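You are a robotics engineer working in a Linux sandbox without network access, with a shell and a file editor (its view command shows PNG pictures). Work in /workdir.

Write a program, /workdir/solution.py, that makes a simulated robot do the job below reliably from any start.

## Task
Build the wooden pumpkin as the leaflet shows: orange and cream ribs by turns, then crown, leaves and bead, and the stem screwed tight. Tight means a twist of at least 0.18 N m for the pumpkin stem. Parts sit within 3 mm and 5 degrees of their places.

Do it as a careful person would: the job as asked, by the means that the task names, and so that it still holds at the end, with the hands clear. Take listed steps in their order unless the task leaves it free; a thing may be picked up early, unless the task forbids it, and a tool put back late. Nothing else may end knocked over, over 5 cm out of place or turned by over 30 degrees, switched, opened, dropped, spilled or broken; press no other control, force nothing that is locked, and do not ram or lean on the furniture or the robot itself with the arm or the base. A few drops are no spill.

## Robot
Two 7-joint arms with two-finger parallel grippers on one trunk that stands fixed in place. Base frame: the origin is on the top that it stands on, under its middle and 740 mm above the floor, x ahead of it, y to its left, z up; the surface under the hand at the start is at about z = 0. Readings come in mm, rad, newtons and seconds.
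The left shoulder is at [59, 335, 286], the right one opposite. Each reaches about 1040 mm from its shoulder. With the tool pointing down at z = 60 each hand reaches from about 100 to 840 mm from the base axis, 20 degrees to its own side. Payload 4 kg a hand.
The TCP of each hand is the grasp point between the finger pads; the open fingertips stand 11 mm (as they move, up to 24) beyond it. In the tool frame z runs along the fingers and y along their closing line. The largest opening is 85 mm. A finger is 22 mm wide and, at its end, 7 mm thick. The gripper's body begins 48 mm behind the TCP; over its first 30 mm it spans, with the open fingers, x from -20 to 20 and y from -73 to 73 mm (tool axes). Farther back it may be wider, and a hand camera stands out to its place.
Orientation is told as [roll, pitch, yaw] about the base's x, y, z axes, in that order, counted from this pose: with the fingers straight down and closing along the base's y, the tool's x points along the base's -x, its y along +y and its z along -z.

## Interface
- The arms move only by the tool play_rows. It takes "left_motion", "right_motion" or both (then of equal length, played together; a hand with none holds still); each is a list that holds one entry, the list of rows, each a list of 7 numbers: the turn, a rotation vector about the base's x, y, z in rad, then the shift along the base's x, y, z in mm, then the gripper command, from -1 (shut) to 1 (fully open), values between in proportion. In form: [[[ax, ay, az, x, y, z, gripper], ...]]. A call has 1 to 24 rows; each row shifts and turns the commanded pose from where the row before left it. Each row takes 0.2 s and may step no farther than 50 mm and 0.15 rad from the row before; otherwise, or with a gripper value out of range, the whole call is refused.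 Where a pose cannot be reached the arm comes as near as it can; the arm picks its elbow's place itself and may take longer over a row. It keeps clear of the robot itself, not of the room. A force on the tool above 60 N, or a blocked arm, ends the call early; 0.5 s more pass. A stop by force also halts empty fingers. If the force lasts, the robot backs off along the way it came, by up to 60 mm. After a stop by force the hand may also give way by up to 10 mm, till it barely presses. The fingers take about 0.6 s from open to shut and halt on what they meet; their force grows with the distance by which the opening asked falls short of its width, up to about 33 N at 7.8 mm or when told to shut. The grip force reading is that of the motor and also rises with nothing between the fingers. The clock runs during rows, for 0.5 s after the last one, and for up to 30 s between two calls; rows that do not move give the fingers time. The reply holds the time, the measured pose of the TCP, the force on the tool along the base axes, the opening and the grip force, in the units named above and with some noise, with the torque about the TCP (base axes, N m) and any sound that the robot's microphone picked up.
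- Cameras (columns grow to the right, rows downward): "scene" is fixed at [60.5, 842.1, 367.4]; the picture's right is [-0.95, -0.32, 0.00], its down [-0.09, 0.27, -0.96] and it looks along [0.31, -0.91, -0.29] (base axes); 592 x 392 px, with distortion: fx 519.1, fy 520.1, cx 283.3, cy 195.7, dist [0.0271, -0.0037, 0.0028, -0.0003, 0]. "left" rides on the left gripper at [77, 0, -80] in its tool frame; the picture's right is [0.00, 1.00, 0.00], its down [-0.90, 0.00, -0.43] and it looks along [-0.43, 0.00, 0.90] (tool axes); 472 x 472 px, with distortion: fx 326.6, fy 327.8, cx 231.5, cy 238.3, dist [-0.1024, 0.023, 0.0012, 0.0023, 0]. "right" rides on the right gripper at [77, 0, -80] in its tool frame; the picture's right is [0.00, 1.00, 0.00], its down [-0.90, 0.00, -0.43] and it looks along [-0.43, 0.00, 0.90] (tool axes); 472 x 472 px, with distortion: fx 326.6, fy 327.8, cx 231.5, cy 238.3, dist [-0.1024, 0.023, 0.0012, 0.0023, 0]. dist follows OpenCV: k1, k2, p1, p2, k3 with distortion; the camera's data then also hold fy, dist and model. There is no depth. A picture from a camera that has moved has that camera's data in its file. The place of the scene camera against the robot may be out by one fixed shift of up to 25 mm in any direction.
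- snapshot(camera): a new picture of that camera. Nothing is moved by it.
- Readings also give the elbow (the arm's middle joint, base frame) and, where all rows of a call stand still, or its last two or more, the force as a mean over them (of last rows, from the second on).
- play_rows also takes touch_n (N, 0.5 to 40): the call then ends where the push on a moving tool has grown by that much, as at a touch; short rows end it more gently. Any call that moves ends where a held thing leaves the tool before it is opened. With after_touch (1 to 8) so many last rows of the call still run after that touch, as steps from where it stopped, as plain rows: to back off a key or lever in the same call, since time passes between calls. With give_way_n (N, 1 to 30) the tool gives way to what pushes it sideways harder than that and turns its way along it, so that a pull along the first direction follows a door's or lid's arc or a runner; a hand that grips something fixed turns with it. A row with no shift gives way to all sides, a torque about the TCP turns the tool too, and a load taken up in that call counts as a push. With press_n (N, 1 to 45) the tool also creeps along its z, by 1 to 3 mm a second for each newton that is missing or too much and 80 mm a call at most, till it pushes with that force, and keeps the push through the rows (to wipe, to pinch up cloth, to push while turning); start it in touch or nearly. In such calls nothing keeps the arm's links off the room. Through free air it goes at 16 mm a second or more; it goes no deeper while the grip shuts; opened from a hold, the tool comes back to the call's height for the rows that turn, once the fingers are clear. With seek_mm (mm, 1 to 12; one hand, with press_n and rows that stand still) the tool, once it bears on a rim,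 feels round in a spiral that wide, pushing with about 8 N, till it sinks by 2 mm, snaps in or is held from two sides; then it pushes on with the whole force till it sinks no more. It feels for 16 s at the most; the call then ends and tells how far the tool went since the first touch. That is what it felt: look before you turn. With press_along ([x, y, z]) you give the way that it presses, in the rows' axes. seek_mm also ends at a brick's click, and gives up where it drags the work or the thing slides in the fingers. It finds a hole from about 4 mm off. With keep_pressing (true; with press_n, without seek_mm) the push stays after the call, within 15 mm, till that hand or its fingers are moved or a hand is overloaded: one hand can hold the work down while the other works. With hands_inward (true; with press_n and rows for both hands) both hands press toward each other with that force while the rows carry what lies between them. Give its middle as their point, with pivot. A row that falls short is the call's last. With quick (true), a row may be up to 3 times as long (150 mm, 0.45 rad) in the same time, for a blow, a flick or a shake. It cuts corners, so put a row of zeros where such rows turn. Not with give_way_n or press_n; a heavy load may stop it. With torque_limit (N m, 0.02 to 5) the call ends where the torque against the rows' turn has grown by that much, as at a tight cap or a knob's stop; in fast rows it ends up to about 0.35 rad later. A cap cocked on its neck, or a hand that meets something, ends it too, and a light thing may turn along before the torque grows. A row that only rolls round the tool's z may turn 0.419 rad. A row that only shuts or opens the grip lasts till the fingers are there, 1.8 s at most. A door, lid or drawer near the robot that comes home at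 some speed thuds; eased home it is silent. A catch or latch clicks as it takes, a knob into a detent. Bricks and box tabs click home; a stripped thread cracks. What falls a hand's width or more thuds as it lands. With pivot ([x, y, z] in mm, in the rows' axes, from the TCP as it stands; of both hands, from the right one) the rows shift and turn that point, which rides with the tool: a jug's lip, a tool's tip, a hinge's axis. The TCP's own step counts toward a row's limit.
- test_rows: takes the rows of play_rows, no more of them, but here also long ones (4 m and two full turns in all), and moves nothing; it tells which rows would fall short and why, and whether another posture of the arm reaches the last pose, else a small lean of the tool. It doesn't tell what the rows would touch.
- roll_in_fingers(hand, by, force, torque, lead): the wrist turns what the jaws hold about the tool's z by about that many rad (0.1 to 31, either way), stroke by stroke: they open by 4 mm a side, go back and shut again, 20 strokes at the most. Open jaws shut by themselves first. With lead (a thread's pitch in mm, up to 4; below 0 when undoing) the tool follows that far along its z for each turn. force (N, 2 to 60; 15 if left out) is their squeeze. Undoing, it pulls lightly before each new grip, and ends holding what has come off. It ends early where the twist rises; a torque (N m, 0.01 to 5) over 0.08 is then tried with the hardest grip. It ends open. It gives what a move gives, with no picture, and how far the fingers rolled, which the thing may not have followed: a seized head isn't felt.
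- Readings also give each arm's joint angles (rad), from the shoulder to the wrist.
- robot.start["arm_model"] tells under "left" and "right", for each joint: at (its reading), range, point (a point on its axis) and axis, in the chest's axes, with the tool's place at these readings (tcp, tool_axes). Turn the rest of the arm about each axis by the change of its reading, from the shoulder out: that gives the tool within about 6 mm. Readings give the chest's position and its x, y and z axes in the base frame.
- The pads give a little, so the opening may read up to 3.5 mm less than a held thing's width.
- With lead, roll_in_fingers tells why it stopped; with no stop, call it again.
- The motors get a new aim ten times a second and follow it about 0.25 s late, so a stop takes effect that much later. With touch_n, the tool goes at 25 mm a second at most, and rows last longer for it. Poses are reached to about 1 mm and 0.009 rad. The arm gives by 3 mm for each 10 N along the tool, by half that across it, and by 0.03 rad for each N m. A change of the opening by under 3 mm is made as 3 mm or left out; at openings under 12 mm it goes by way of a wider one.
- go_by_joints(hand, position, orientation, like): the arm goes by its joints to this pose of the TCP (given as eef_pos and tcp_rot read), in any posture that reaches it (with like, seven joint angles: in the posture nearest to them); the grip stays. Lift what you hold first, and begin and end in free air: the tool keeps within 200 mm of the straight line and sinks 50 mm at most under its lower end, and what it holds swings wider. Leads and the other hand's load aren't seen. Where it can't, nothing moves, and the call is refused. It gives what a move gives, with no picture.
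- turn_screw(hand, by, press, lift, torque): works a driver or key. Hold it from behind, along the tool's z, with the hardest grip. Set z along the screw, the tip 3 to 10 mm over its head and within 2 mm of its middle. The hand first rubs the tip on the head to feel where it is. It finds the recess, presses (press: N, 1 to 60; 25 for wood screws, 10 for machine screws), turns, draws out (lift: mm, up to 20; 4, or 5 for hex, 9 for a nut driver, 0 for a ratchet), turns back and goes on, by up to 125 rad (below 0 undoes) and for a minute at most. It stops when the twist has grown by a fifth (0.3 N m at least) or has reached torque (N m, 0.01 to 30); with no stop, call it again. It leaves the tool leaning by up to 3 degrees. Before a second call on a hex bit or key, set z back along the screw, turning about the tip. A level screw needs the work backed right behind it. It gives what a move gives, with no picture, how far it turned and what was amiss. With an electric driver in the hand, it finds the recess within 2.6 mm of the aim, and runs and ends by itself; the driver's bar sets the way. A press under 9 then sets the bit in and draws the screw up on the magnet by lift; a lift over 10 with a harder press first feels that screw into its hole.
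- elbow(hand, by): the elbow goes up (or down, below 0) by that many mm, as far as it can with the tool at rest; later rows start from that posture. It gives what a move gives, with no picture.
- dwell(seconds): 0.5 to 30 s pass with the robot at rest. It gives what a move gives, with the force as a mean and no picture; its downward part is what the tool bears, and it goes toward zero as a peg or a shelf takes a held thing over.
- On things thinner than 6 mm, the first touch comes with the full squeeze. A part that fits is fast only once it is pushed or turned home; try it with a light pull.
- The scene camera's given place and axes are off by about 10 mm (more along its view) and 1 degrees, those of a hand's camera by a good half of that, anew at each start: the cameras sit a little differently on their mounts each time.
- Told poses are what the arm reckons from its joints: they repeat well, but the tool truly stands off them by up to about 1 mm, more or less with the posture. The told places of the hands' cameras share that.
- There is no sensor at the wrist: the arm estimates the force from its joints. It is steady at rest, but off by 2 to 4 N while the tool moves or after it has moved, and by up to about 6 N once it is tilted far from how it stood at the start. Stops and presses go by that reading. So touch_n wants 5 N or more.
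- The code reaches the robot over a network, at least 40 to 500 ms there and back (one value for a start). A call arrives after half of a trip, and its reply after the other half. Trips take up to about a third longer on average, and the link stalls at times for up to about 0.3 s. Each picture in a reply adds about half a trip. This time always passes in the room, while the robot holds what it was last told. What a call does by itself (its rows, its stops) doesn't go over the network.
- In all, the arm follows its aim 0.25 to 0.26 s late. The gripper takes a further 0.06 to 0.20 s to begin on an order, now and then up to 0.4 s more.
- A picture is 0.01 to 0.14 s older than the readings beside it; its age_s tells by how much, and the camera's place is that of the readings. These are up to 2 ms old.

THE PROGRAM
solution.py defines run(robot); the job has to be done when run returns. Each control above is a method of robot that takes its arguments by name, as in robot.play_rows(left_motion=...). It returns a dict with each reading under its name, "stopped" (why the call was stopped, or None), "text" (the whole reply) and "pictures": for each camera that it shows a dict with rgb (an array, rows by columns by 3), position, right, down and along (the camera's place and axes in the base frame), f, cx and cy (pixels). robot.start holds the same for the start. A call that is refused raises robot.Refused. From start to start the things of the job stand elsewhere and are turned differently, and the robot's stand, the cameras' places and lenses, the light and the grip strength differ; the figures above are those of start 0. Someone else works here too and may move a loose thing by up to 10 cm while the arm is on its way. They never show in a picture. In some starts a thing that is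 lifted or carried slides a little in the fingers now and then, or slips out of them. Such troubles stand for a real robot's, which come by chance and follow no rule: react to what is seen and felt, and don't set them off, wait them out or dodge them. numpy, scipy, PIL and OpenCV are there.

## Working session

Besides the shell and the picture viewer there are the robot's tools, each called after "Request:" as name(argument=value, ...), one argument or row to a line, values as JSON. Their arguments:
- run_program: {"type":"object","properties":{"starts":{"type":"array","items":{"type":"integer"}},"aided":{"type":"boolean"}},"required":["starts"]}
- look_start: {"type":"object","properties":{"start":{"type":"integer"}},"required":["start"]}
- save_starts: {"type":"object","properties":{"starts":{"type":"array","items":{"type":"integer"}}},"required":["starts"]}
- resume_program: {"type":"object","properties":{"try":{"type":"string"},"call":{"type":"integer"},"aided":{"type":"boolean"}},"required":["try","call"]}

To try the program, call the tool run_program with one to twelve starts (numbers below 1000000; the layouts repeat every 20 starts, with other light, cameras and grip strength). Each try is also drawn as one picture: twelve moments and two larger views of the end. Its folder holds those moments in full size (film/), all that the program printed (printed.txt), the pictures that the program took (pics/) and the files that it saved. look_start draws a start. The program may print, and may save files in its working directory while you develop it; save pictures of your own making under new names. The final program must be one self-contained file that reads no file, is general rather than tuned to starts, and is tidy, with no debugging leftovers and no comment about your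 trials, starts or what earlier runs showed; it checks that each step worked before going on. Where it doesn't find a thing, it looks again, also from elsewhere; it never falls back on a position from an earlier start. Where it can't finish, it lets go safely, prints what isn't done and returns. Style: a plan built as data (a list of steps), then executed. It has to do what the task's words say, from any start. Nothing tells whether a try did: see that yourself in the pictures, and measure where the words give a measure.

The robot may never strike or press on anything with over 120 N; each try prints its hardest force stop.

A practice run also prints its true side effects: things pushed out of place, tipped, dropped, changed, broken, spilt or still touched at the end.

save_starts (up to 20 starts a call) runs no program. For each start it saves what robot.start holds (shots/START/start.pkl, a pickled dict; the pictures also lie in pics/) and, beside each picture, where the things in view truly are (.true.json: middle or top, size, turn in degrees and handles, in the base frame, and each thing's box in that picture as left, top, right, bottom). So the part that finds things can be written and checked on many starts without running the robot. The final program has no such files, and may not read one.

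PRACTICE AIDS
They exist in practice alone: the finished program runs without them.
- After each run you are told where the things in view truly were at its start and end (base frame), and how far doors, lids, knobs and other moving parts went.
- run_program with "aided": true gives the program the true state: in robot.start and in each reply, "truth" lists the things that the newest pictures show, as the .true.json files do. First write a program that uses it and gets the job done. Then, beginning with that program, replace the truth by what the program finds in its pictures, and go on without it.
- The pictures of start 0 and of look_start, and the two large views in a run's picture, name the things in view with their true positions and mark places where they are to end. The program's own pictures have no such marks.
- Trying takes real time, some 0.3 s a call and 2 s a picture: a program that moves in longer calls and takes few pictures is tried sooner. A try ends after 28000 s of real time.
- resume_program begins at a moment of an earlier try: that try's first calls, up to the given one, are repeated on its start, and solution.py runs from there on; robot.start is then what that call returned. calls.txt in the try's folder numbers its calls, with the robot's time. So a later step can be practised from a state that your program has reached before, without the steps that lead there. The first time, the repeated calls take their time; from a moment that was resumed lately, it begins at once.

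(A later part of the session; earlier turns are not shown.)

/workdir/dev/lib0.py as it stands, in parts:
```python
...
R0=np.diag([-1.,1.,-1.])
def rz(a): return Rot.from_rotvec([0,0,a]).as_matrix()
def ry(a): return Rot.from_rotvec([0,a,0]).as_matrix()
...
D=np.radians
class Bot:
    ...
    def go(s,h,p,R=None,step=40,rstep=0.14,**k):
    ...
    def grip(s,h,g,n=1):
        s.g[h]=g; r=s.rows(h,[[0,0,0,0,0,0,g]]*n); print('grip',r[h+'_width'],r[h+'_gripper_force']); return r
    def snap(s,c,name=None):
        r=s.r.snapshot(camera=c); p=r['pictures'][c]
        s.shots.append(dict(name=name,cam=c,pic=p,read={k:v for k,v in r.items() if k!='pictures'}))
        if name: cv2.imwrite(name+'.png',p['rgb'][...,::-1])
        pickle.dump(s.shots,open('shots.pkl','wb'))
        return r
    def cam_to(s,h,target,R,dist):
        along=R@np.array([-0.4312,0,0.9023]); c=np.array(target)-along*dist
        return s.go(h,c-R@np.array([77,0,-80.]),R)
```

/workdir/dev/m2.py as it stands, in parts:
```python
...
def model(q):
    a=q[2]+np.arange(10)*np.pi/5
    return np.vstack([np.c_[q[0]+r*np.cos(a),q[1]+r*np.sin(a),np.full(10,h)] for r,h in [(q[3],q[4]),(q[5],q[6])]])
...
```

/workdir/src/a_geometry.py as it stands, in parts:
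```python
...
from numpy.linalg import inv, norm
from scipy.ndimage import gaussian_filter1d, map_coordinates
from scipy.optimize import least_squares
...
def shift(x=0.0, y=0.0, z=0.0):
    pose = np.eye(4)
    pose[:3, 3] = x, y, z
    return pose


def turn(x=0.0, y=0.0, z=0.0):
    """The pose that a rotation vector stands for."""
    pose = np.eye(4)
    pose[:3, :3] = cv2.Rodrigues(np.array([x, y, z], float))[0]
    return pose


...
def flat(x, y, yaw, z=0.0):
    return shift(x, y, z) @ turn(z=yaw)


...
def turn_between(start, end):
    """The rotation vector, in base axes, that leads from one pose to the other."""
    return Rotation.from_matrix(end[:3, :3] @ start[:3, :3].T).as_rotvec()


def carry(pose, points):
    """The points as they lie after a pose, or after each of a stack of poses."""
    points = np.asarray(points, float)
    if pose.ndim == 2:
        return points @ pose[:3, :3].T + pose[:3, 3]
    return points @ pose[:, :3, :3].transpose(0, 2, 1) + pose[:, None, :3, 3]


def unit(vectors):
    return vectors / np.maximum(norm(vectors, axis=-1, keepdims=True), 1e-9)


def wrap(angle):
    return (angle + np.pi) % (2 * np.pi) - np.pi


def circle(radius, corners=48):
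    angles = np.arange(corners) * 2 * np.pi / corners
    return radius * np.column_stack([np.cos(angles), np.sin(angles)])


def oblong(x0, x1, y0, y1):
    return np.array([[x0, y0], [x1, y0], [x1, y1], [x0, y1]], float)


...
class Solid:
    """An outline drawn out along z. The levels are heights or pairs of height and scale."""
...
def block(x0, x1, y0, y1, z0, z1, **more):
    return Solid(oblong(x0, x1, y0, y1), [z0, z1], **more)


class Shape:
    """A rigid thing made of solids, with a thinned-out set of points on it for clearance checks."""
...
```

```bash
cd /workdir; sed -i 's/^from scipy.ndimage import gaussian_filter1d, map_coordinates/from scipy.interpolate import CubicSpline\nfrom scipy.ndimage import gaussian_filter1d/' src/a_geometry.py
cat > src/b_kit.py <<'E'

# ------------------------------------------------------------------ the shapes of the kit and of the hand

def curve(knots, count):
    knots = np.array(knots, float)
    run = np.append(0, np.cumsum(norm(np.diff(knots, axis=0), axis=1)))
    return CubicSpline(run, knots)(np.linspace(0, run[-1], count))


def slots(inner, outer, width):
    return [oblong(inner, outer, -width / 2, width / 2) @ turn(z=k * SLOT_ANGLE)[:2, :2].T for k in range(10)]


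def leaf(blade):
    """A leaf: a round eye with the hole at the origin, and the blade along x."""
    blade = curve(blade, 22)
    angles = np.linspace(1, -1, 30) * (np.pi - np.arctan2(blade[0, 1], blade[0, 0]))
    eye = norm(blade[0]) * np.column_stack([-np.cos(angles), np.sin(angles)])
    outline = np.vstack([blade[:0:-1], eye, blade[1:-1] * [1, -1]])
    return Shape(Solid(outline, [0, 8], [circle(HOLE, 16)]), spacing=5)


SLOT_ANGLE = np.pi / 5
HOLE = 4.5
ROD_TOP = 189.0
UPRIGHT = turn(x=np.pi / 2)
BASE = Shape(Solid(circle(70, 120), [0, 24], slots(44.3, 59.0, 6.5)),
             Solid(circle(11, 24), [24, 111]),
             Solid(circle(37, 60), [111, 123], slots(19.3, 32.3, 6.8)),
             Solid(circle(4, 16), [123, ROD_TOP]))

# A rib's frame is that of the base when the rib sits in the slots on the x axis.
RIB_OUTLINE = np.vstack([
    [(41, 24), (44.2, 24), (44.2, 16.5), (45.5, 15), (57.3, 15), (58.6, 16.5), (58.6, 24)],
    curve([(60.8, 24), (74.7, 33.3), (87.4, 47.3), (96.2, 64.6), (100.6, 87.4), (97.7, 110.2), (87, 131.3),
           (71.3, 144), (54.8, 146.7), (44.7, 144.2), (37.7, 137.5)], 50),
    [(17, 137.5), (17, 123), (19.7, 123), (19.7, 117.5), (21, 116), (30.6, 116), (31.9, 117.5), (31.9, 123)],
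    curve([(48.9, 123), (59.1, 123.4), (69.4, 117.2), (76.8, 105.4), (80.4, 87.4), (77, 67.4), (68, 52.4),
           (55.1, 42.4), (41, 40)], 40)])
RIB = Shape(Solid(RIB_OUTLINE, [-3, 3], frame=UPRIGHT), spacing=6)
RIB_TABS = np.array([[25.8, 0, 116], [51.5, 0, 15]])

RACK_SEATS = [shift(0, 42 * k, -10) for k in range(-2, 3)]
RACK = Shape(block(3.5, 76, -106, 106, 0, 14), block(3.5, 15, -106, 106, 14, 101),
             block(3.5, 36.5, -106, 106, 101, 113), block(29, 51, -127, 127, 0, 4))
FULL_RACK = Shape(*RACK.solids[:3], *(Solid(RIB_OUTLINE, [-3, 3], frame=seat @ UPRIGHT) for seat in RACK_SEATS))

CROWN = Shape(Solid(circle(33.5, 72), [0, 12], [circle(HOLE, 16)]), spacing=5)
LARGE_LEAF = leaf([(7.7, 11.1), (17, 17.6), (29, 20.3), (44, 17.3), (56, 10.5), (67.5, 0)])
SMALL_LEAF = leaf([(8.7, 10.3), (15, 14), (23, 15.3), (34, 13), (43, 7.8), (51.5, 0)])
BEAD = Shape(Solid(circle(14, 36), [(0, 0.75), (2, 0.9), (4.5, 0.98), (7, 1), (9.5, 0.98), (12, 0.9), (14, 0.75)],
                   [circle(HOLE, 16)]), spacing=5)
STEM = Shape(Solid(circle(16.5, 6), [(0, 1), (27, 0.76), (47, 0.79), (50, 0.64)]), spacing=5)

# The leaflet on its stand: the origin is the middle of its front edge, and x points to its back.
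LEAFLET_SIZE = (420.0, 150.0, 268.0)
LEAFLET = Shape(Solid([(0, 0), (195, 0), (195, 6), (150, 6), (155, 268), (145, 268)], [-212, 212], frame=UPRIGHT))

TRUNK = Shape(Solid(circle(52, 16), [0, 100]), block(-105, 102, -35, 35, 100, 137),
              Solid(circle(22, 12), [0, 660], frame=shift(15, 0, 120) @ turn(y=-0.253)),
              block(-190, 30, -120, 120, 780, 1050))


def fingertip(width):
    """How far the fingertips stand beyond the TCP at this opening."""
    return np.sqrt(57.15 ** 2 - (width / 2 - 5.7) ** 2) - 32.8


@lru_cache(maxsize=None)
def hand_shape(width):
    tip, gap = fingertip(width), width / 2
    knuckle = (64 + 0.14 * width, -66 - 0.35 * width)
    solids = [block(-20, 20, -43, 43, -105, -48), Solid(circle(39, 12), [-200, -105]),
              block(-57, -30, -19, 19, -125, -86), block(35, 84, -45, 45, -170, -138),
              block(62, 102, -15, 15, -119, -85)]
    for side in (turn(), turn(z=np.pi)):
        across = side @ turn(z=np.pi / 2) @ UPRIGHT
        solids += [Solid([(-11, tip - 38), (11, tip - 38), (11, tip - 3), (8, tip), (-8, tip), (-11, tip - 3)],
                         [gap, gap + 7.2], frame=side @ UPRIGHT),
                   block(-8, 8, gap + 7, gap + 14, tip - 42, tip - 6, frame=side),
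                   Solid([(gap + 1, tip - 42), (gap + 28, tip - 42), (gap + 34, tip - 52), knuckle, (30, -90),
                          (max(1, 0.3 * gap), -60)], [-19, 19], frame=across)]
    return Shape(*solids, spacing=7)

E
cat > src/e_arm.py <<'E'

# ------------------------------------------------------------------ arms, obstacles and free ways

class Arm:
    """The kinematics of one arm. Postures are planned with the elbow straight above the arm's line."""

    def __init__(self, model, chest):
        rest, points, axes = chest.copy(), [], []
        for angle, point, axis in zip(model["at"], np.array(model["point"]), unit(np.array(model["axis"]))):
            points.append(carry(rest, point))
            axes.append(rest[:3, :3] @ axis)
            rest = rest @ shift(*point) @ turn(*(-angle * axis)) @ shift(*-point)
        self.shoulder = np.append(points[0][:2], points[1][2])
        self.lengths = np.diff([points[1][2], points[3][2], points[5][2], carry(rest, model["tcp"])[2]])
        self.signs = np.sign(np.sum(axes, axis=1))
        self.tool_turn = np.eye(4)
        self.tool_turn[:3, :3] = Rotation.from_matrix(rest[:3, :3] @ np.transpose(model["tool_axes"])).as_matrix()
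        self.low, self.high = np.sort(np.array(model["range"]) * self.signs[:, None], axis=1).T
        self.low[3], self.low[5] = 0.3, 0.2

    def forward(self, joints):
        """Tool poses, elbows and wrists for a stack of postures."""
        upper = Rotation.from_euler("ZYZ", joints[:, :3])
        lower = upper * Rotation.from_euler("YZ", joints[:, 3:5])
        hand = lower * Rotation.from_euler("YZ", joints[:, 5:])
        elbow = self.shoulder + upper.apply([0, 0, self.lengths[0]])
        wrist = elbow + lower.apply([0, 0, self.lengths[1]])
        poses = np.tile(np.eye(4), (len(joints), 1, 1))
        poses[:, :3, :3] = hand.as_matrix()
        poses[:, :3, 3] = wrist + hand.apply([0, 0, self.lengths[2]])
        return poses @ self.tool_turn, elbow, wrist

    def inverse(self, poses):
        """Postures for a stack of tool poses, and how many rad each keeps from the joints' ends."""
        upper, lower, hand = self.lengths
        reach = poses[:, :3, 3] - hand * poses[:, :3, 2] - self.shoulder
        cosine = ((reach ** 2).sum(1) - upper ** 2 - lower ** 2) / (2 * upper * lower)
        bend = np.arccos(np.clip(cosine, -1, 1))
        heading = np.arctan2(reach[:, 1], reach[:, 0])
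        lean = (np.arctan2(norm(reach[:, :2], axis=1), reach[:, 2])
                - np.arctan2(lower * np.sin(bend), upper + lower * np.cos(bend)))
        forearm = Rotation.from_euler("ZY", np.column_stack([heading, lean + bend])).as_matrix()
        rest = forearm.transpose(0, 2, 1) @ poses[:, :3, :3] @ self.tool_turn[:3, :3].T
        joints = np.column_stack([heading, lean, 0 * lean, bend, np.arctan2(rest[:, 1, 2], rest[:, 0, 2]),
                                  np.arccos(np.clip(rest[:, 2, 2], -1, 1)), np.arctan2(rest[:, 2, 1], -rest[:, 2, 0])])
        return joints, self.slack(joints)

    def slack(self, joints):
        return (np.minimum(joints - self.low, self.high - joints) - [0.2, 0, 0, 0, 0.3, 0.02, 0.15]).min(-1)

    def links(self, joints):
        """Tool poses, and the middles of balls (LINK_RADII) that cover the arm from the shoulder on."""
        poses, elbow, wrist = self.forward(joints)
        flange = poses[:, :3, 3] - 200 * poses[:, :3, 2]
        spans = [(self.shoulder, elbow, 8), (elbow, wrist, 6), (wrist, flange, 3)]
        return poses, np.stack([a + (b - a) * k / n for a, b, n in spans for k in range(1, n + 1)], 1)


LINK_RADII = np.array([52.0] * 7 + [60.0] + [50.0] * 5 + [52.0] + [42.0] * 3)


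class Thing:
    """Something on the bench; pose is None while it isn't known where it lies."""

    def __init__(self, name, shape, pose=None):
        self.name, self.shape, self.pose = name, shape, pose

    @property
    def middle(self):
        return carry(self.pose, self.shape.middle)


# A held thing and the tool's pose in that thing's frame.
Load = namedtuple("Load", "thing grasp")


class Room:
    """What the arms must keep clear of."""

    def __init__(self, arms):
        self.things = []
        self.fixed = [(TRUNK, np.eye(4))] + [(Shape(Solid(circle(50, 16), [0, arm.shoulder[2] + 50])),
                                              shift(*arm.shoulder[:2])) for arm in arms]
        self.wall = None

    def placed(self, without=()):
        return [(thing.shape, thing.pose) for thing in self.things if thing.pose is not None and thing not in without]

    def distance(self, points, obstacles, within):
        """Distance of points from the obstacles, the bench top and the wall."""
        result = points[..., 2].copy()
        if self.wall is not None:
            result = np.minimum(result, self.wall[3] - points @ self.wall[:3])
        low, high = points.reshape(-1, 3).min(0), points.reshape(-1, 3).max(0)
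        for shape, pose in obstacles:
            middle = carry(pose, shape.middle)
            if norm(middle - np.clip(middle, low, high)) < norm(shape.high - shape.middle) + within:
                result = np.minimum(result, shape.distance(pose, points, within))
        return result

    def clearance(self, arm, joints, width, load=None, obstacles=None, balls=None):
        """The least room around arm, hand and load over these postures; big parts must leave more."""
        obstacles = self.placed([load.thing] if load else []) if obstacles is None else obstacles
        poses, links = arm.links(joints)
        hand = hand_shape(round(width)).points
        spare = np.interp(-hand[:, 2], [0, 45, 110], [0, 3, 8])
        if load:
            hand = np.vstack([hand, carry(inv(load.grasp), load.thing.shape.points)])
            spare = np.append(spare, np.zeros(len(hand) - len(spare)))
        points = carry(poses, hand)
        own = norm(points[:, ::5, None] - links[:, None, :6], axis=-1).min() - LINK_RADII[0] - 5
        room = [own, (self.distance(points, obstacles, 40) - spare).min(),
                self.distance(points, self.fixed, 40)[points[..., 2] > 25].min(initial=99) - 10,
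                (self.distance(links, obstacles, 100) - LINK_RADII).min() - 12,
                (self.distance(links[:, 3:], self.fixed, 100) - LINK_RADII[3:]).min() - 10]
        if balls is not None:
            room += [norm(points[:, ::5, None] - balls, axis=-1).min() - BALL - 10,
                     norm(links[:, :, None] - balls, axis=-1).min() - BALL - 65]
        return min(room)


BALL = 65.0


def arm_balls(arm, joints):
    """Middles of balls of radius BALL that cover an arm and its hand in one posture."""
    poses, links = arm.links(joints[None])
    hand = carry(poses[0], [(50, 0, -130), (0, 0, -130), (0, 35, -60), (0, -35, -60), (0, 0, -10)])
    return np.vstack([links[0], hand])


def joint_line(start, end, step=0.06):
    return np.linspace(start, end, 2 + int((np.abs(end - start) * [1.5, 1.5, 1, 1.2, 1, 1, 0.4]).max() / step))


def pose_line(corners, step=12.0):
    """Poses along straight lines through these corner poses."""
    poses = [corners[0]]
    for start, end in zip(corners, corners[1:]):
        rotation, way = turn_between(start, end), end[:3, 3] - start[:3, 3]
        count = 1 + int(max(norm(way) / step, norm(rotation) / 0.08))
        for part in np.arange(1, count + 1) / count:
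            pose = turn(*(part * rotation)) @ start
            pose[:3, 3] = start[:3, 3] + part * way
            poses.append(pose)
    return np.array(poses)


def free_way(arm, start, goal, clearance, margin=14.0):
    """Corner postures of a clear way between two postures, or None."""
    floor = min(margin, clearance(start[None]) - 1.0, clearance(goal[None]) - 1.0)

    @lru_cache(maxsize=None)
    def clear(first, second):
        line = joint_line(corners[first], corners[second])
        inner = line[(first == 0) * 3:len(line) - (second == 1) * 3]
        return clearance(line[::4]) > floor and clearance(line) > floor and (not len(inner) or clearance(inner) > margin)

    def raised(joints, by):
        pose, _, wrist = arm.forward(joints[None])
        for pull in (0.0, 0.1, 0.2):
            higher, slack = arm.inverse(shift(*(pull * (arm.shoulder - wrist[0])[:2]), by) @ pose)
            if slack[0] > 0:
                return joints + wrap(higher[0] - joints)
        return joints

    corners = [start, goal] + [raised(end, by) for by in (70, 150, 260) for end in (start, goal)]
    routes = [(0, 1)] + [(0, k, 1) for k in range(2, 8)] + [(0, a, b, 1) for a in (2, 4, 6) for b in (3, 5, 7)]
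    for reach, part in itertools.product((0.5, 0.2, -0.1), (0.5, 0.0, 1.0)):
        via = start + part * (goal - start)
        via[1:6] = reach, 0, 1.45 - 0.8 * reach, 0, 1.5
        corners.append(via)
        routes += [(0, *first, len(corners) - 1, *last, 1) for first in ((), (4,)) for last in ((), (5,))]
    for route in routes:
        if all(clear(first, second) for first, second in zip(route, route[1:])):
            return [corners[k] for k in route]
    return None

E
cat > src/f_grasps.py <<'E'

# ------------------------------------------------------------------ ways to hold each part

# A grasp: the tool's pose in the part's frame, the opening before and the width in the grip, and a cost.
Grasp = namedtuple("Grasp", "pose opening width cost")
DOWN = np.diag([-1.0, 1.0, -1.0, 1.0])
FLIPS = (np.eye(4), turn(z=np.pi))


def rib_grasps():
    """By the faces at the top of the arch, with the tool leaning in the rib's plane."""
    return [Grasp(shift(70, 0, 128) @ turn(y=radians(lean)) @ DOWN @ shift(z=-12) @ flip, 20, 6,
                  (lean / 20) ** 2 + 0.3 * (flip is FLIPS[0]))
            for lean in (0, 10, -10, 20, -20, 30, 40) for flip in FLIPS]


def edge_grasp(pose, x, y, heading, width, lean, flip, cost=0.0, play=11.0):
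    """Takes a thing that lies at this pose by its edges, around the point x, y, fingertips just off the top."""
    lean = radians(lean)
    corner = shift(x, y, 1.3) @ turn(z=heading) @ shift(x=-np.clip(12 * lean, -2, 2)) @ turn(y=lean)
    tool = corner @ shift(x=-np.clip(40 * lean, -8.5, 8.5)) @ DOWN @ shift(z=-fingertip(width)) @ flip
    return Grasp(inv(pose) @ tool, min(85, width + 2 * play), width, cost + (lean / 0.3) ** 2)


LEANS = (0, 10, -10, 20, -20, 30, -30, 40, -40)


def disc_grasps(width):
    return [edge_grasp(np.eye(4), 0, 0, radians(heading), width, lean, FLIPS[0])
            for heading in range(0, 360, 12) for lean in LEANS]


def leaf_grasps(shape):
    """Across the blade, or at some angle across the eye."""
    outline = shape.solids[0].outline
    widest = outline[outline[:, 1].argmax()]
    holds = [(widest[0] - 2, 0, 2 * widest[1], 0.0)]
    holds += [(-3 * np.cos(heading), heading, 27, 1.0) for heading in radians([0, 15, -15])]
    return [edge_grasp(np.eye(4), x, 0, heading, width, lean, flip, cost)
            for x, heading, width, cost in holds for lean in LEANS for flip in FLIPS]

E
cat > dev/build.sh <<'E'
cd /workdir; cat src/*.py "$@" > solution.py
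E
cat > dev/layouts.py <<'E'
import json,pickle
def load_layout(s):
    d=pickle.load(open(f'/workdir/shots/{s}/start.pkl','rb')); th={}
    for c in ['scene','left','right']:
        for t in json.load(open(f'/workdir/shots/{s}/pics/000_{c}.true.json'))['things']: th[(t['name'],tuple(t['centre']))]=t
    return d,list(th.values())
def truth_poses(T):
    out={}
    for col in ('orange','cream'):
        r=[t for t in T if t['name']==col+' rib' and t['foot_top_z'][0]==5 and t['tilt']==0]
        if len(r)==5: out[col]=flat(*np.mean([t['centre'][:2] for t in r],0),radians(r[0]['yaw']))@shift(-58)
    for t in T:
        P=flat(*t['centre'][:2],radians(t['yaw'])); n=t['name']
        if n=='pumpkin base': out['base']=P
        if n=='crown disc': out['crown']=P
        if n=='wooden bead': out['bead']=P
        if n=='large leaf': out['large leaf']=P@shift(-26.5)
        if n=='small leaf': out['small leaf']=P@shift(-18.5)
        if n=='leaflet': out['leaflet']=P@turn(z=np.pi/2)@shift(-96.5)
        if n=='pumpkin stem': out['stem']=P@turn(z=-np.pi/2)@shift(z=13)@turn(y=radians(94))@shift(z=-22.5)
    return out
E
cat > dev/k2.py <<'E'
import glob,time
for f in sorted(glob.glob('src/*.py')): exec(open(f).read())
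exec(open('dev/layouts.py').read())
print(len(hand_shape(20).points),len(RIB.points))
for s in range(20):
    t0=time.time()
    d,T=load_layout(s); P=truth_poses(T)
    arms={h:Arm(d['arm_model'][h],shift(0,0,285.8)) for h in('left','right')}
    if s==0:
        for h,a in arms.items():
            q=np.array([d[h+'_joint angles']])*a.signs; p=a.forward(q)[0]; print(p[0].round(2),d[h+'_eef_pos'],a.inverse(p),np.abs(a.forward(a.inverse(p)[0])[0]-p).max())
    room=Room(arms.values())
    u=P['orange'][:3,1]; mid=(P['orange'][:3,3]+P['cream'][:3,3])/2; room.wall=np.append(u,u@mid+475)
    lf=P.get('leaflet',flat(*(mid+u*180)[:2],np.arctan2(u[1],u[0])))
    room.things=[Thing('b',BASE,P['base']),Thing('l',LEAFLET,lf),Thing('o',RACK,P['orange']),Thing('c',RACK,P['cream'])]
    def best(grasps,pose,width=None):
        out={}
        for h,a in arms.items():
            tools=pose@np.array([g.pose for g in grasps]); q,sl=a.inverse(tools); q2,sl2=a.inverse(shift(z=40)@tools)
            for k in sorted(np.nonzero(np.minimum(sl,sl2)>0)[0],key=lambda k:grasps[k].cost):
                if room.clearance(a,np.array([q[k],q2[k]]),grasps[k].opening)>0.5: out[h[0]]=round(float(grasps[k].cost),1); break
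        return ''.join(f'{k}{v}' for k,v in out.items()) or 'NONE'
    print(s,'slots',[best(rib_grasps(),P['base']@turn(z=k*SLOT_ANGLE)) for k in range(10)])
    print('    racks',[best(rib_grasps(),P[c]@S_) for c in('orange','cream') for S_ in RACK_SEATS[::2]],
      {n:best(g,P[n]) for n,g in [('crown',disc_grasps(66)),('bead',disc_grasps(28)),('large leaf',leaf_grasps(LARGE_LEAF)),('small leaf',leaf_grasps(SMALL_LEAF))] if n in P},round(time.time()-t0,1))
E
python3 dev/k2.py | tr -d "'"
```

```text
837 158
[[ -1.     0.     0.   435.79]
 [  0.     1.    -0.   174.54]
 [ -0.    -0.    -1.   334.79]
 [  0.     0.     0.     1.  ]] [424.9, 176.0, 337.6] (array([[-3.91743063e-01,  2.30112029e-01,  0.00000000e+00,
         1.50413457e+00, -6.62828898e-04,  1.40565243e+00,
         2.75140777e+00]]), array([0.15292223])) 0.03786562445003483
[[  -1.      0.      0.    483.54]
 [   0.      1.      0.   -274.1 ]
 [  -0.      0.     -1.    348.91]
 [   0.      0.      0.      1.  ]] [469.3, -274.2, 354.7] (array([[ 1.31133376e-01,  2.74359357e-01,  0.00000000e+00,
         1.39991486e+00,  1.20804645e-04,  1.46573887e+00,
        -3.00954387e+00]]), array([-0.10521387])) 0.025369680574328868
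0 slots [l0.0r0.0, l0.0r0.0, l0.0r0.0, l0.0r0.0, l0.0r0.0, l0.0r0.0, l0.0r0.0, l0.0r0.0, l0.0r0.0, l0.3r0.0]
    racks [l0.2r0.0, l0.0r0.0, l0.0r0.0, l0.0r0.0, l0.0r0.0, l0.0r0.0] {crown: l0.0r1.4, large leaf: l1.0, small leaf: l1.3r0.0} 0.2
1 slots [l0.0r0.0, l0.0r0.0, l0.0r0.0, l0.0r0.0, l0.3r0.0, l0.0r0.0, NONE, NONE, l0.0r0.3, l0.0r0.0]
    racks [l0.2r0.0, l0.0r0.0, l0.0r0.0, l0.0r0.0, l0.0r0.0, l0.0r0.0] {bead: l0.3r1.4, large leaf: l0.0, small leaf: r1.4} 0.3
2 slots [l0.0r0.0, l0.0r0.0, l0.0r0.0, l0.0r0.0, l0.3r0.0, l0.0r0.0, l0.0r0.0, l0.0r0.0, l0.0r0.0, l0.0r0.0]
    racks [l0.2r0.0, l0.0r0.0, l0.0r0.0, l0.0r0.0, l0.0r0.0, l0.0r0.0] {crown: l0.3r0.0, bead: l0.0r1.4, large leaf: l0.0r4.0, small leaf: l0.3r1.4} 0.1
3 slots [l0.0r0.0, l0.0r0.0, l0.0r0.0, l0.0r0.0, l0.0r0.0, l0.0r0.0, l0.0r0.0, l0.0r0.0, l0.0r0.3, l0.0r0.0]
    racks [l0.0r0.0, l0.0r0.0, l0.0r0.0, l0.0r0.0, l0.0r0.0, l0.0r0.2] {crown: l1.4r0.0, bead: r0.3, large leaf: l1.4r1.3, small leaf: r1.3} 0.2
4 slots [l0.0r0.0, l0.0r0.0, l0.0r0.0, l0.0r0.0, l0.0r0.0, l0.0r0.0, l0.0r0.0, l0.0r0.0, NONE, NONE]
    racks [l0.2r0.2, l0.0r0.0, l0.0r0.0, l0.0r0.0, l0.0r0.0, l0.2r0.2] {crown: l1.4, bead: l0.3r0.3, large leaf: l0.0r2.4, small leaf: l0.0r4.0} 0.2
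5 slots [l0.0r0.0, l0.0r0.2, l0.0r0.2, l0.0r0.2, l0.0r0.0, l0.3r0.0, l0.0r0.0, l0.0r0.3, l0.0r0.0, l0.0r0.0]
    racks [l0.0r2.5, l0.0r4.0, l0.0r4.0, l0.0r0.0, l0.0r0.0, l0.0r0.0] {crown: l0.0, bead: l0.0r0.3, large leaf: l0.0, small leaf: NONE} 0.2
6 slots [l0.0r0.0, l0.0r0.0, l0.0r0.0, l0.0r0.0, l0.0r0.0, l0.0r0.0, l0.0r0.0, l0.0r0.3, l0.0r0.0, l0.0r0.0]
    racks [l0.0r0.0, l0.0r0.0, l0.0r0.0, l0.0r0.0, l0.0r0.0, l0.2r0.0] {crown: l1.4r0.0, bead: l0.3, large leaf: r6.4, small leaf: r1.4} 0.3
7 slots [l0.3r0.2, r0.6, r0.2, l1.0r0.0, l1.0r0.0, l1.0r0.0, r0.0, l0.0r0.0, l0.0r0.0, l0.3r0.2]
    racks [l0.0r0.0, l0.0r0.0, l0.0r0.0, l2.5r0.0, l4.0r0.0, l4.0r0.0] {crown: l0.3r1.4, bead: r0.0, large leaf: l3.0r0.0, small leaf: r0.0} 0.2
8 slots [l0.0r0.0, l0.0r0.0, l0.0r0.0, l0.0r0.2, l0.0r0.0, l0.2r0.2, l0.6r0.3, l0.2r0.0, l0.0r0.3, l0.0r0.0]
    racks [l0.0r2.2, l0.0r4.0, l0.0, l0.0r0.0, l0.0r0.0, l0.0r0.0] {crown: l0.3, bead: l0.0r0.0, large leaf: l0.0, small leaf: l0.0r0.3} 0.1
9 slots [l0.0r0.0, l0.0r1.0, l0.0r1.0, l0.0r1.0, l0.2r1.0, r1.0, l1.3, NONE, l4.0r0.2, l0.2r0.0]
    racks [l0.0r2.2, l0.0r4.0, l0.0, l0.0r0.0, l0.0r0.0, l0.0r0.0] {crown: l0.3, bead: l0.0r0.0, large leaf: l0.0} 0.1
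10 slots [l0.0r0.2, l0.0r0.2, l0.3r0.0, l0.0r0.0, l0.0r0.3, l0.0r0.0, l0.0r0.0, l0.0r0.2, l0.0r0.2, l0.0r0.2]
    racks [l0.0r4.0, l0.0r4.0, l0.0r2.5, l0.0r0.0, l0.0r0.0, l0.0r0.0] {crown: l0.0, large leaf: l0.0, small leaf: NONE} 0.3
11 slots [NONE, NONE, l0.0r0.3, l0.0r0.0, l0.0r0.0, l0.0r0.0, l0.0r0.0, l0.0r0.0, l0.3r0.0, l0.0r0.0]
    racks [l0.2r0.0, l0.0r0.0, l0.0r0.0, l0.0r0.0, l0.0r0.0, l0.0r0.0] {crown: l0.3r1.4, bead: l0.3r0.3, large leaf: l0.0, small leaf: l1.3r2.4} 0.3
12 slots [l0.0r0.0, l0.0r0.0, l0.0r0.0, l0.0r0.0, l0.0r0.0, l0.3r0.0, l0.0r0.0, l0.0r0.3, l0.0r0.0, l0.0r0.0]
    racks [l0.0r0.0, l0.0r0.0, l0.0r0.0, l1.0r0.0, l0.2r0.0, l0.2r1.0] {crown: l0.0r0.0, bead: r0.3, small leaf: r0.0} 0.2
13 slots [l0.0r0.0, l0.0, l0.0r1.0, l0.0r1.0, l0.0r1.0, l0.0, l0.0, l0.0r0.0, l0.0r0.0, l0.0r0.0]
    racks [l0.0r2.2, l0.0r4.3, l0.0, l0.0r0.0, l0.0r0.0, l0.0r0.0] {crown: l0.0, bead: l0.0r0.0, large leaf: l0.0, small leaf: l0.0r0.3} 0.1
14 slots [l0.0r0.0, l0.0r0.0, l0.0r0.2, l0.0r0.0, l0.0r0.0, l0.0r0.0, l0.0r0.0, l0.0r0.0, l0.2r0.0, l0.0r0.0]
    racks [l0.2r0.0, l0.0r0.0, l0.0r0.0, l0.0r0.0, l0.0r0.0, l0.0r0.0] {crown: l0.3r0.0, bead: l0.3r0.0, large leaf: l0.0r2.4, small leaf: l1.0} 0.1
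15 slots [r0.0, l0.2r0.0, l0.0r0.0, l0.0r0.0, l0.2r0.2, r0.0, r0.0, r0.0, r0.0, r0.0]
    racks [l0.0r0.0, l0.0r0.0, l0.0r0.0, l2.5r0.0, l4.3r0.0, l4.0r0.0] {crown: l0.3, bead: r0.0, small leaf: r0.0} 0.2
16 slots [l0.0r0.0, l0.0r0.0, l0.0r0.0, l0.2r0.0, l0.6r0.2, l0.2r0.0, l0.0r0.0, l0.0r0.0, l0.0r0.0, l0.0r0.0]
    racks [l0.0r2.2, l0.0r4.0, l0.0, l0.0r0.0, l0.0r0.0, l0.0r0.0] {crown: l0.0, large leaf: l0.0, small leaf: l0.0r4.0} 0.1
17 slots [l0.0r0.0, l0.3r0.0, l0.0r0.0, l0.0r0.3, l0.0r0.0, l0.0r0.0, l0.0r0.0, l0.0r0.0, l0.0r0.2, l0.0r0.2]
    racks [l0.0r4.0, l0.0r4.0, l0.0r2.5, l0.0r0.0, l0.0r0.0, l0.0r0.0] {crown: l0.0, bead: NONE, large leaf: l0.0, small leaf: r1.3} 0.7
18 slots [l0.0r0.0, l0.0r0.0, l0.0r0.0, l0.0r0.0, l0.0r0.0, l0.0r0.0, l0.0r0.2, l0.0r0.2, l0.0r0.2, l0.0r0.2]
    racks [l0.0r4.0, l0.0r4.0, l0.0r2.5, l0.0r0.0, l0.0r0.0, l0.0r0.0] {crown: l0.0, large leaf: l1.4, small leaf: l1.3r0.0} 0.1
19 slots [l0.0r0.0, l0.0r0.0, l0.0r0.0, l0.0r0.0, l0.0r0.0, l0.0r0.0, l0.0r0.0, l0.0r0.0, l0.0r0.0, l0.2r0.0]
    racks [l0.0r0.0, l0.0r0.0, l0.0r0.0, l0.0r0.0, l0.0r0.0, l0.2r0.0] {crown: l0.3r1.4, bead: r0.3, large leaf: NONE, small leaf: r3.0} 0.3
```

```bash
cd /workdir
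cat > dev/e6.py <<'E'
def run(robot):
    b=Bot(robot)
    b.go('right',[350,-400,350],rz(D(-90))@R0)
    b.go('left',[400,200,350],rz(D(90))@R0)
    b.go('left',[330,100,350],rz(D(180))@R0)
    b.cam_to('left',[60,0,120],rz(D(180))@ry(D(5))@R0,260); b.snap('left','t0')
    b.cam_to('left',[50,0,80],rz(D(225))@ry(D(-25))@R0,300); b.snap('left','t1')
    b.cam_to('left',[50,0,80],rz(D(270))@ry(D(-10))@R0,300); b.snap('left','t2')
    def probe(h,start,R,moves,g):
        b.g[h]=g; b.go(h,start,R); b.grip(h,g)
        for m in moves:
            rows=[[0,0,0,*x,g] for x in m]
            r=robot.test_rows(**{h+'_motion':[rows]}); print(g,m,r['text'][:170].replace('left hand would fall short: ',''))
    for yaw in (180,90):
      for g in (-.9,0):
        print('yaw',yaw)
        probe('left',[250,0,330],rz(D(yaw))@R0,[[[0,0,-z],[-200,0,0]] for z in (190,305)]+[[[-180,150,0],[0,0,-z],[0,-150,0]] for z in (190,305)]+[[[-165,0,0],[0,0,-250]]],g)
    b.go('left',[330,100,350],rz(D(180))@R0)
    B=np.array([180,53,0.]); R=rz(D(180))@R0
    b.g['left']=-.3; b.go('left',B+[0,0,260],R); b.snap('left','r0'); b.go('left',B+[0,0,153],R,touch_n=8); b.grip('left',-1)
    r=b.go('left',B+[0,0,163],R,step=3); r=robot.dwell(seconds=1); print(r['left_wrist_force'])
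    b.go('left',B+[90,0,163],R,step=10); b.go('left',B+[90,0,148],R,touch_n=8,step=2); b.grip('left',-.3); b.go('left',B+[90,0,300],R); b.snap('left','r1')
E
cat dev/lib0.py dev/e6.py > solution.py
```

```text
(no output)
```

Request:
run_program(
  starts=[1],
  aided=true,
)

```text
start 1: the program ran to its end; ended at 70 s after 49 calls; force stops 0; side effects: none; picture: runs/008_start1/film.png
truly, at the start (base frame, mm): pumpkin base middle [180.0, 53.0, 92.0], turned -30.0 degrees; orange rib middle [216.0, 282.0, 69.0], turned -90.0 degrees; orange rib middle [258.0, 282.0, 69.0], turned -90.0 degrees; orange rib middle [300.0, 282.0, 69.0], turned -90.0 degrees; orange rib middle [342.0, 282.0, 69.0], turned -90.0 degrees; orange rib middle [384.0, 282.0, 69.0], turned -90.0 degrees; cream rib middle [216.0, -183.0, 69.0], turned 90.0 degrees; cream rib middle [258.0, -183.0, 69.0], turned 90.0 degrees; cream rib middle [300.0, -183.0, 69.0], turned 90.0 degrees; cream rib middle [342.0, -183.0, 69.0], turned 90.0 degrees; cream rib middle [384.0, -183.0, 69.0], turned 90.0 degrees; large leaf middle [350.0, 590.0, 4.0], turned 121.0 degrees; small leaf middle [214.0, -399.0, 4.0], turned -179.0 degrees; wooden bead middle [241.0, -295.0, 7.0], turned -46.0 degrees; pumpkin stem middle [396.0, -471.0, 12.0], turned 49.0 degrees; leaflet middle [616.0, 31.0, 133.0], turned -103.0 degrees
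truly, at the end (base frame, mm): pumpkin base middle [270.0, 53.0, 92.0], turned -28.0 degrees; orange rib middle [216.0, 282.0, 69.0], turned -90.0 degrees; orange rib middle [258.0, 282.0, 69.0], turned -90.0 degrees; orange rib middle [300.0, 282.0, 69.0], turned -90.0 degrees; orange rib middle [342.0, 282.0, 69.0], turned -90.0 degrees; orange rib middle [384.0, 282.0, 69.0], turned -90.0 degrees; cream rib middle [216.0, -183.0, 69.0], turned 90.0 degrees; cream rib middle [258.0, -183.0, 69.0], turned 90.0 degrees; cream rib middle [300.0, -183.0, 69.0], turned 90.0 degrees; cream rib middle [342.0, -183.0, 69.0], turned 90.0 degrees; cream rib middle [384.0, -183.0, 69.0], turned 90.0 degrees; crown disc middle [102.0, 429.0, 6.0], turned 179.0 degrees; large leaf middle [350.0, 590.0, 4.0], turned 121.0 degrees; small leaf middle [214.0, -399.0, 4.0], turned -179.0 degrees; wooden bead middle [241.0, -295.0, 7.0], turned -46.0 degrees; pumpkin stem middle [396.0, -471.0, 12.0], turned 49.0 degrees
 reaches the last pose from here; it
0 [[-165, 0, 0], [0, 0, -250]] every row is in reach
yaw 90
go left [250   0 330] err [-0.4 -0.3 -0.1] [-0.005  0.002 -0.005] F [-0.6, 1.8, -0.3] t 34.5
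grip 4.1 0.1
-0.9 [[0, 0, -190], [-200, 0, 0]] row 2 (row 2: the arm would meet the robot's body; short by 6.0 mm and 0.0 rad; no clear posture reaches the last pose from here; it does with
-0.9 [[0, 0, -305], [-200, 0, 0]] row 2 (row 2: the arm would meet the robot's body; short by 47.0 mm and 0.0 rad; no clear posture reaches the last pose from here)
-0.9 [[-180, 150, 0], [0, 0, -190], [0, -150, 0]] every row is in reach
-0.9 [[-180, 150, 0], [0, 0, -305], [0, -150, 0]] row 2, 3 (row 2: joint 4 at its end (1 is at the shoulder); short by 99.0 mm and 0.0 rad; no clear posture reaches the last pose from here; it
-0.9 [[-165, 0, 0], [0, 0, -250]] every row is in reach
yaw 90
go left [250   0 330] err [ 0.6  0.4 -0.2] [-0.003  0.002 -0.002] F [0.1, 2.2, -0.1] t 39.9
grip 43.3 0.0
0 [[0, 0, -190], [-200, 0, 0]] row 2 (row 2: the arm would meet the robot's body; short by 8.0 mm and 0.0 rad; no clear posture reaches the last pose from here; it does with
0 [[0, 0, -305], [-200, 0, 0]] row 2 (row 2: the arm would meet the robot's body; short by 53.0 mm and 0.0 rad; no clear posture reaches the last pose from here)
0 [[-180, 150, 0], [0, 0, -190], [0, -150, 0]] every row is in reach
0 [[-180, 150, 0], [0, 0, -305], [0, -150, 0]] row 2, 3 (row 2: joint 4 at its end (1 is at the shoulder); short by 99.0 mm and 0.0 rad; no clear posture reaches the last pose from here)
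0 [[-165, 0, 0], [0, 0, -250]] every row is in reach
go left [330 100 350] err [ 0.  -0.5  0.2] [0.004 0.005 0.004] F [-0.8, -0.3, -0.5] t 46.8
go left [180.  53. 260.] err [-1.2  0.8  0. ] [ 0.002 -0.005  0.004] F [1.2, 2.6, 1.1] t 48.8
go left [180.  53. 153.] err [ 0.9 -0.8 -0.1] [ 0.     0.    -0.008] F [-0.7, 1.7, 0.7] t 54.9
grip 7.8 34.0
go left [180.  53. 163.] err [ 0.4 -0.8  1.2] [-0.011  0.004  0.002] F [1.0, 1.0, -16.9] t 58.3
[1.2, 1.6, -16.2]
go left [270.  53. 163.] err [-0.3  0.1 -0.2] [ 0.004 -0.    -0.   ] F [-0.2, 0.5, -14.5] t 63.0
STOPPED stopped in row 8 (left hand): the force on the tool changed by as much as was asked; the commanded pose now lies on the row's line, as far along as the tool got
go left [270.  53. 148.] err [0.7 0.2 6.1] [ 0.004 -0.    -0.   ] F [0.4, 0.8, -15.6] t 65.6
grip 30.0 0.0
go left [270.  53. 300.] err [-0.3 -0.2 -0.9] [-0.009  0.    -0.002] F [0.4, 0.7, -0.6] t 68.7
```

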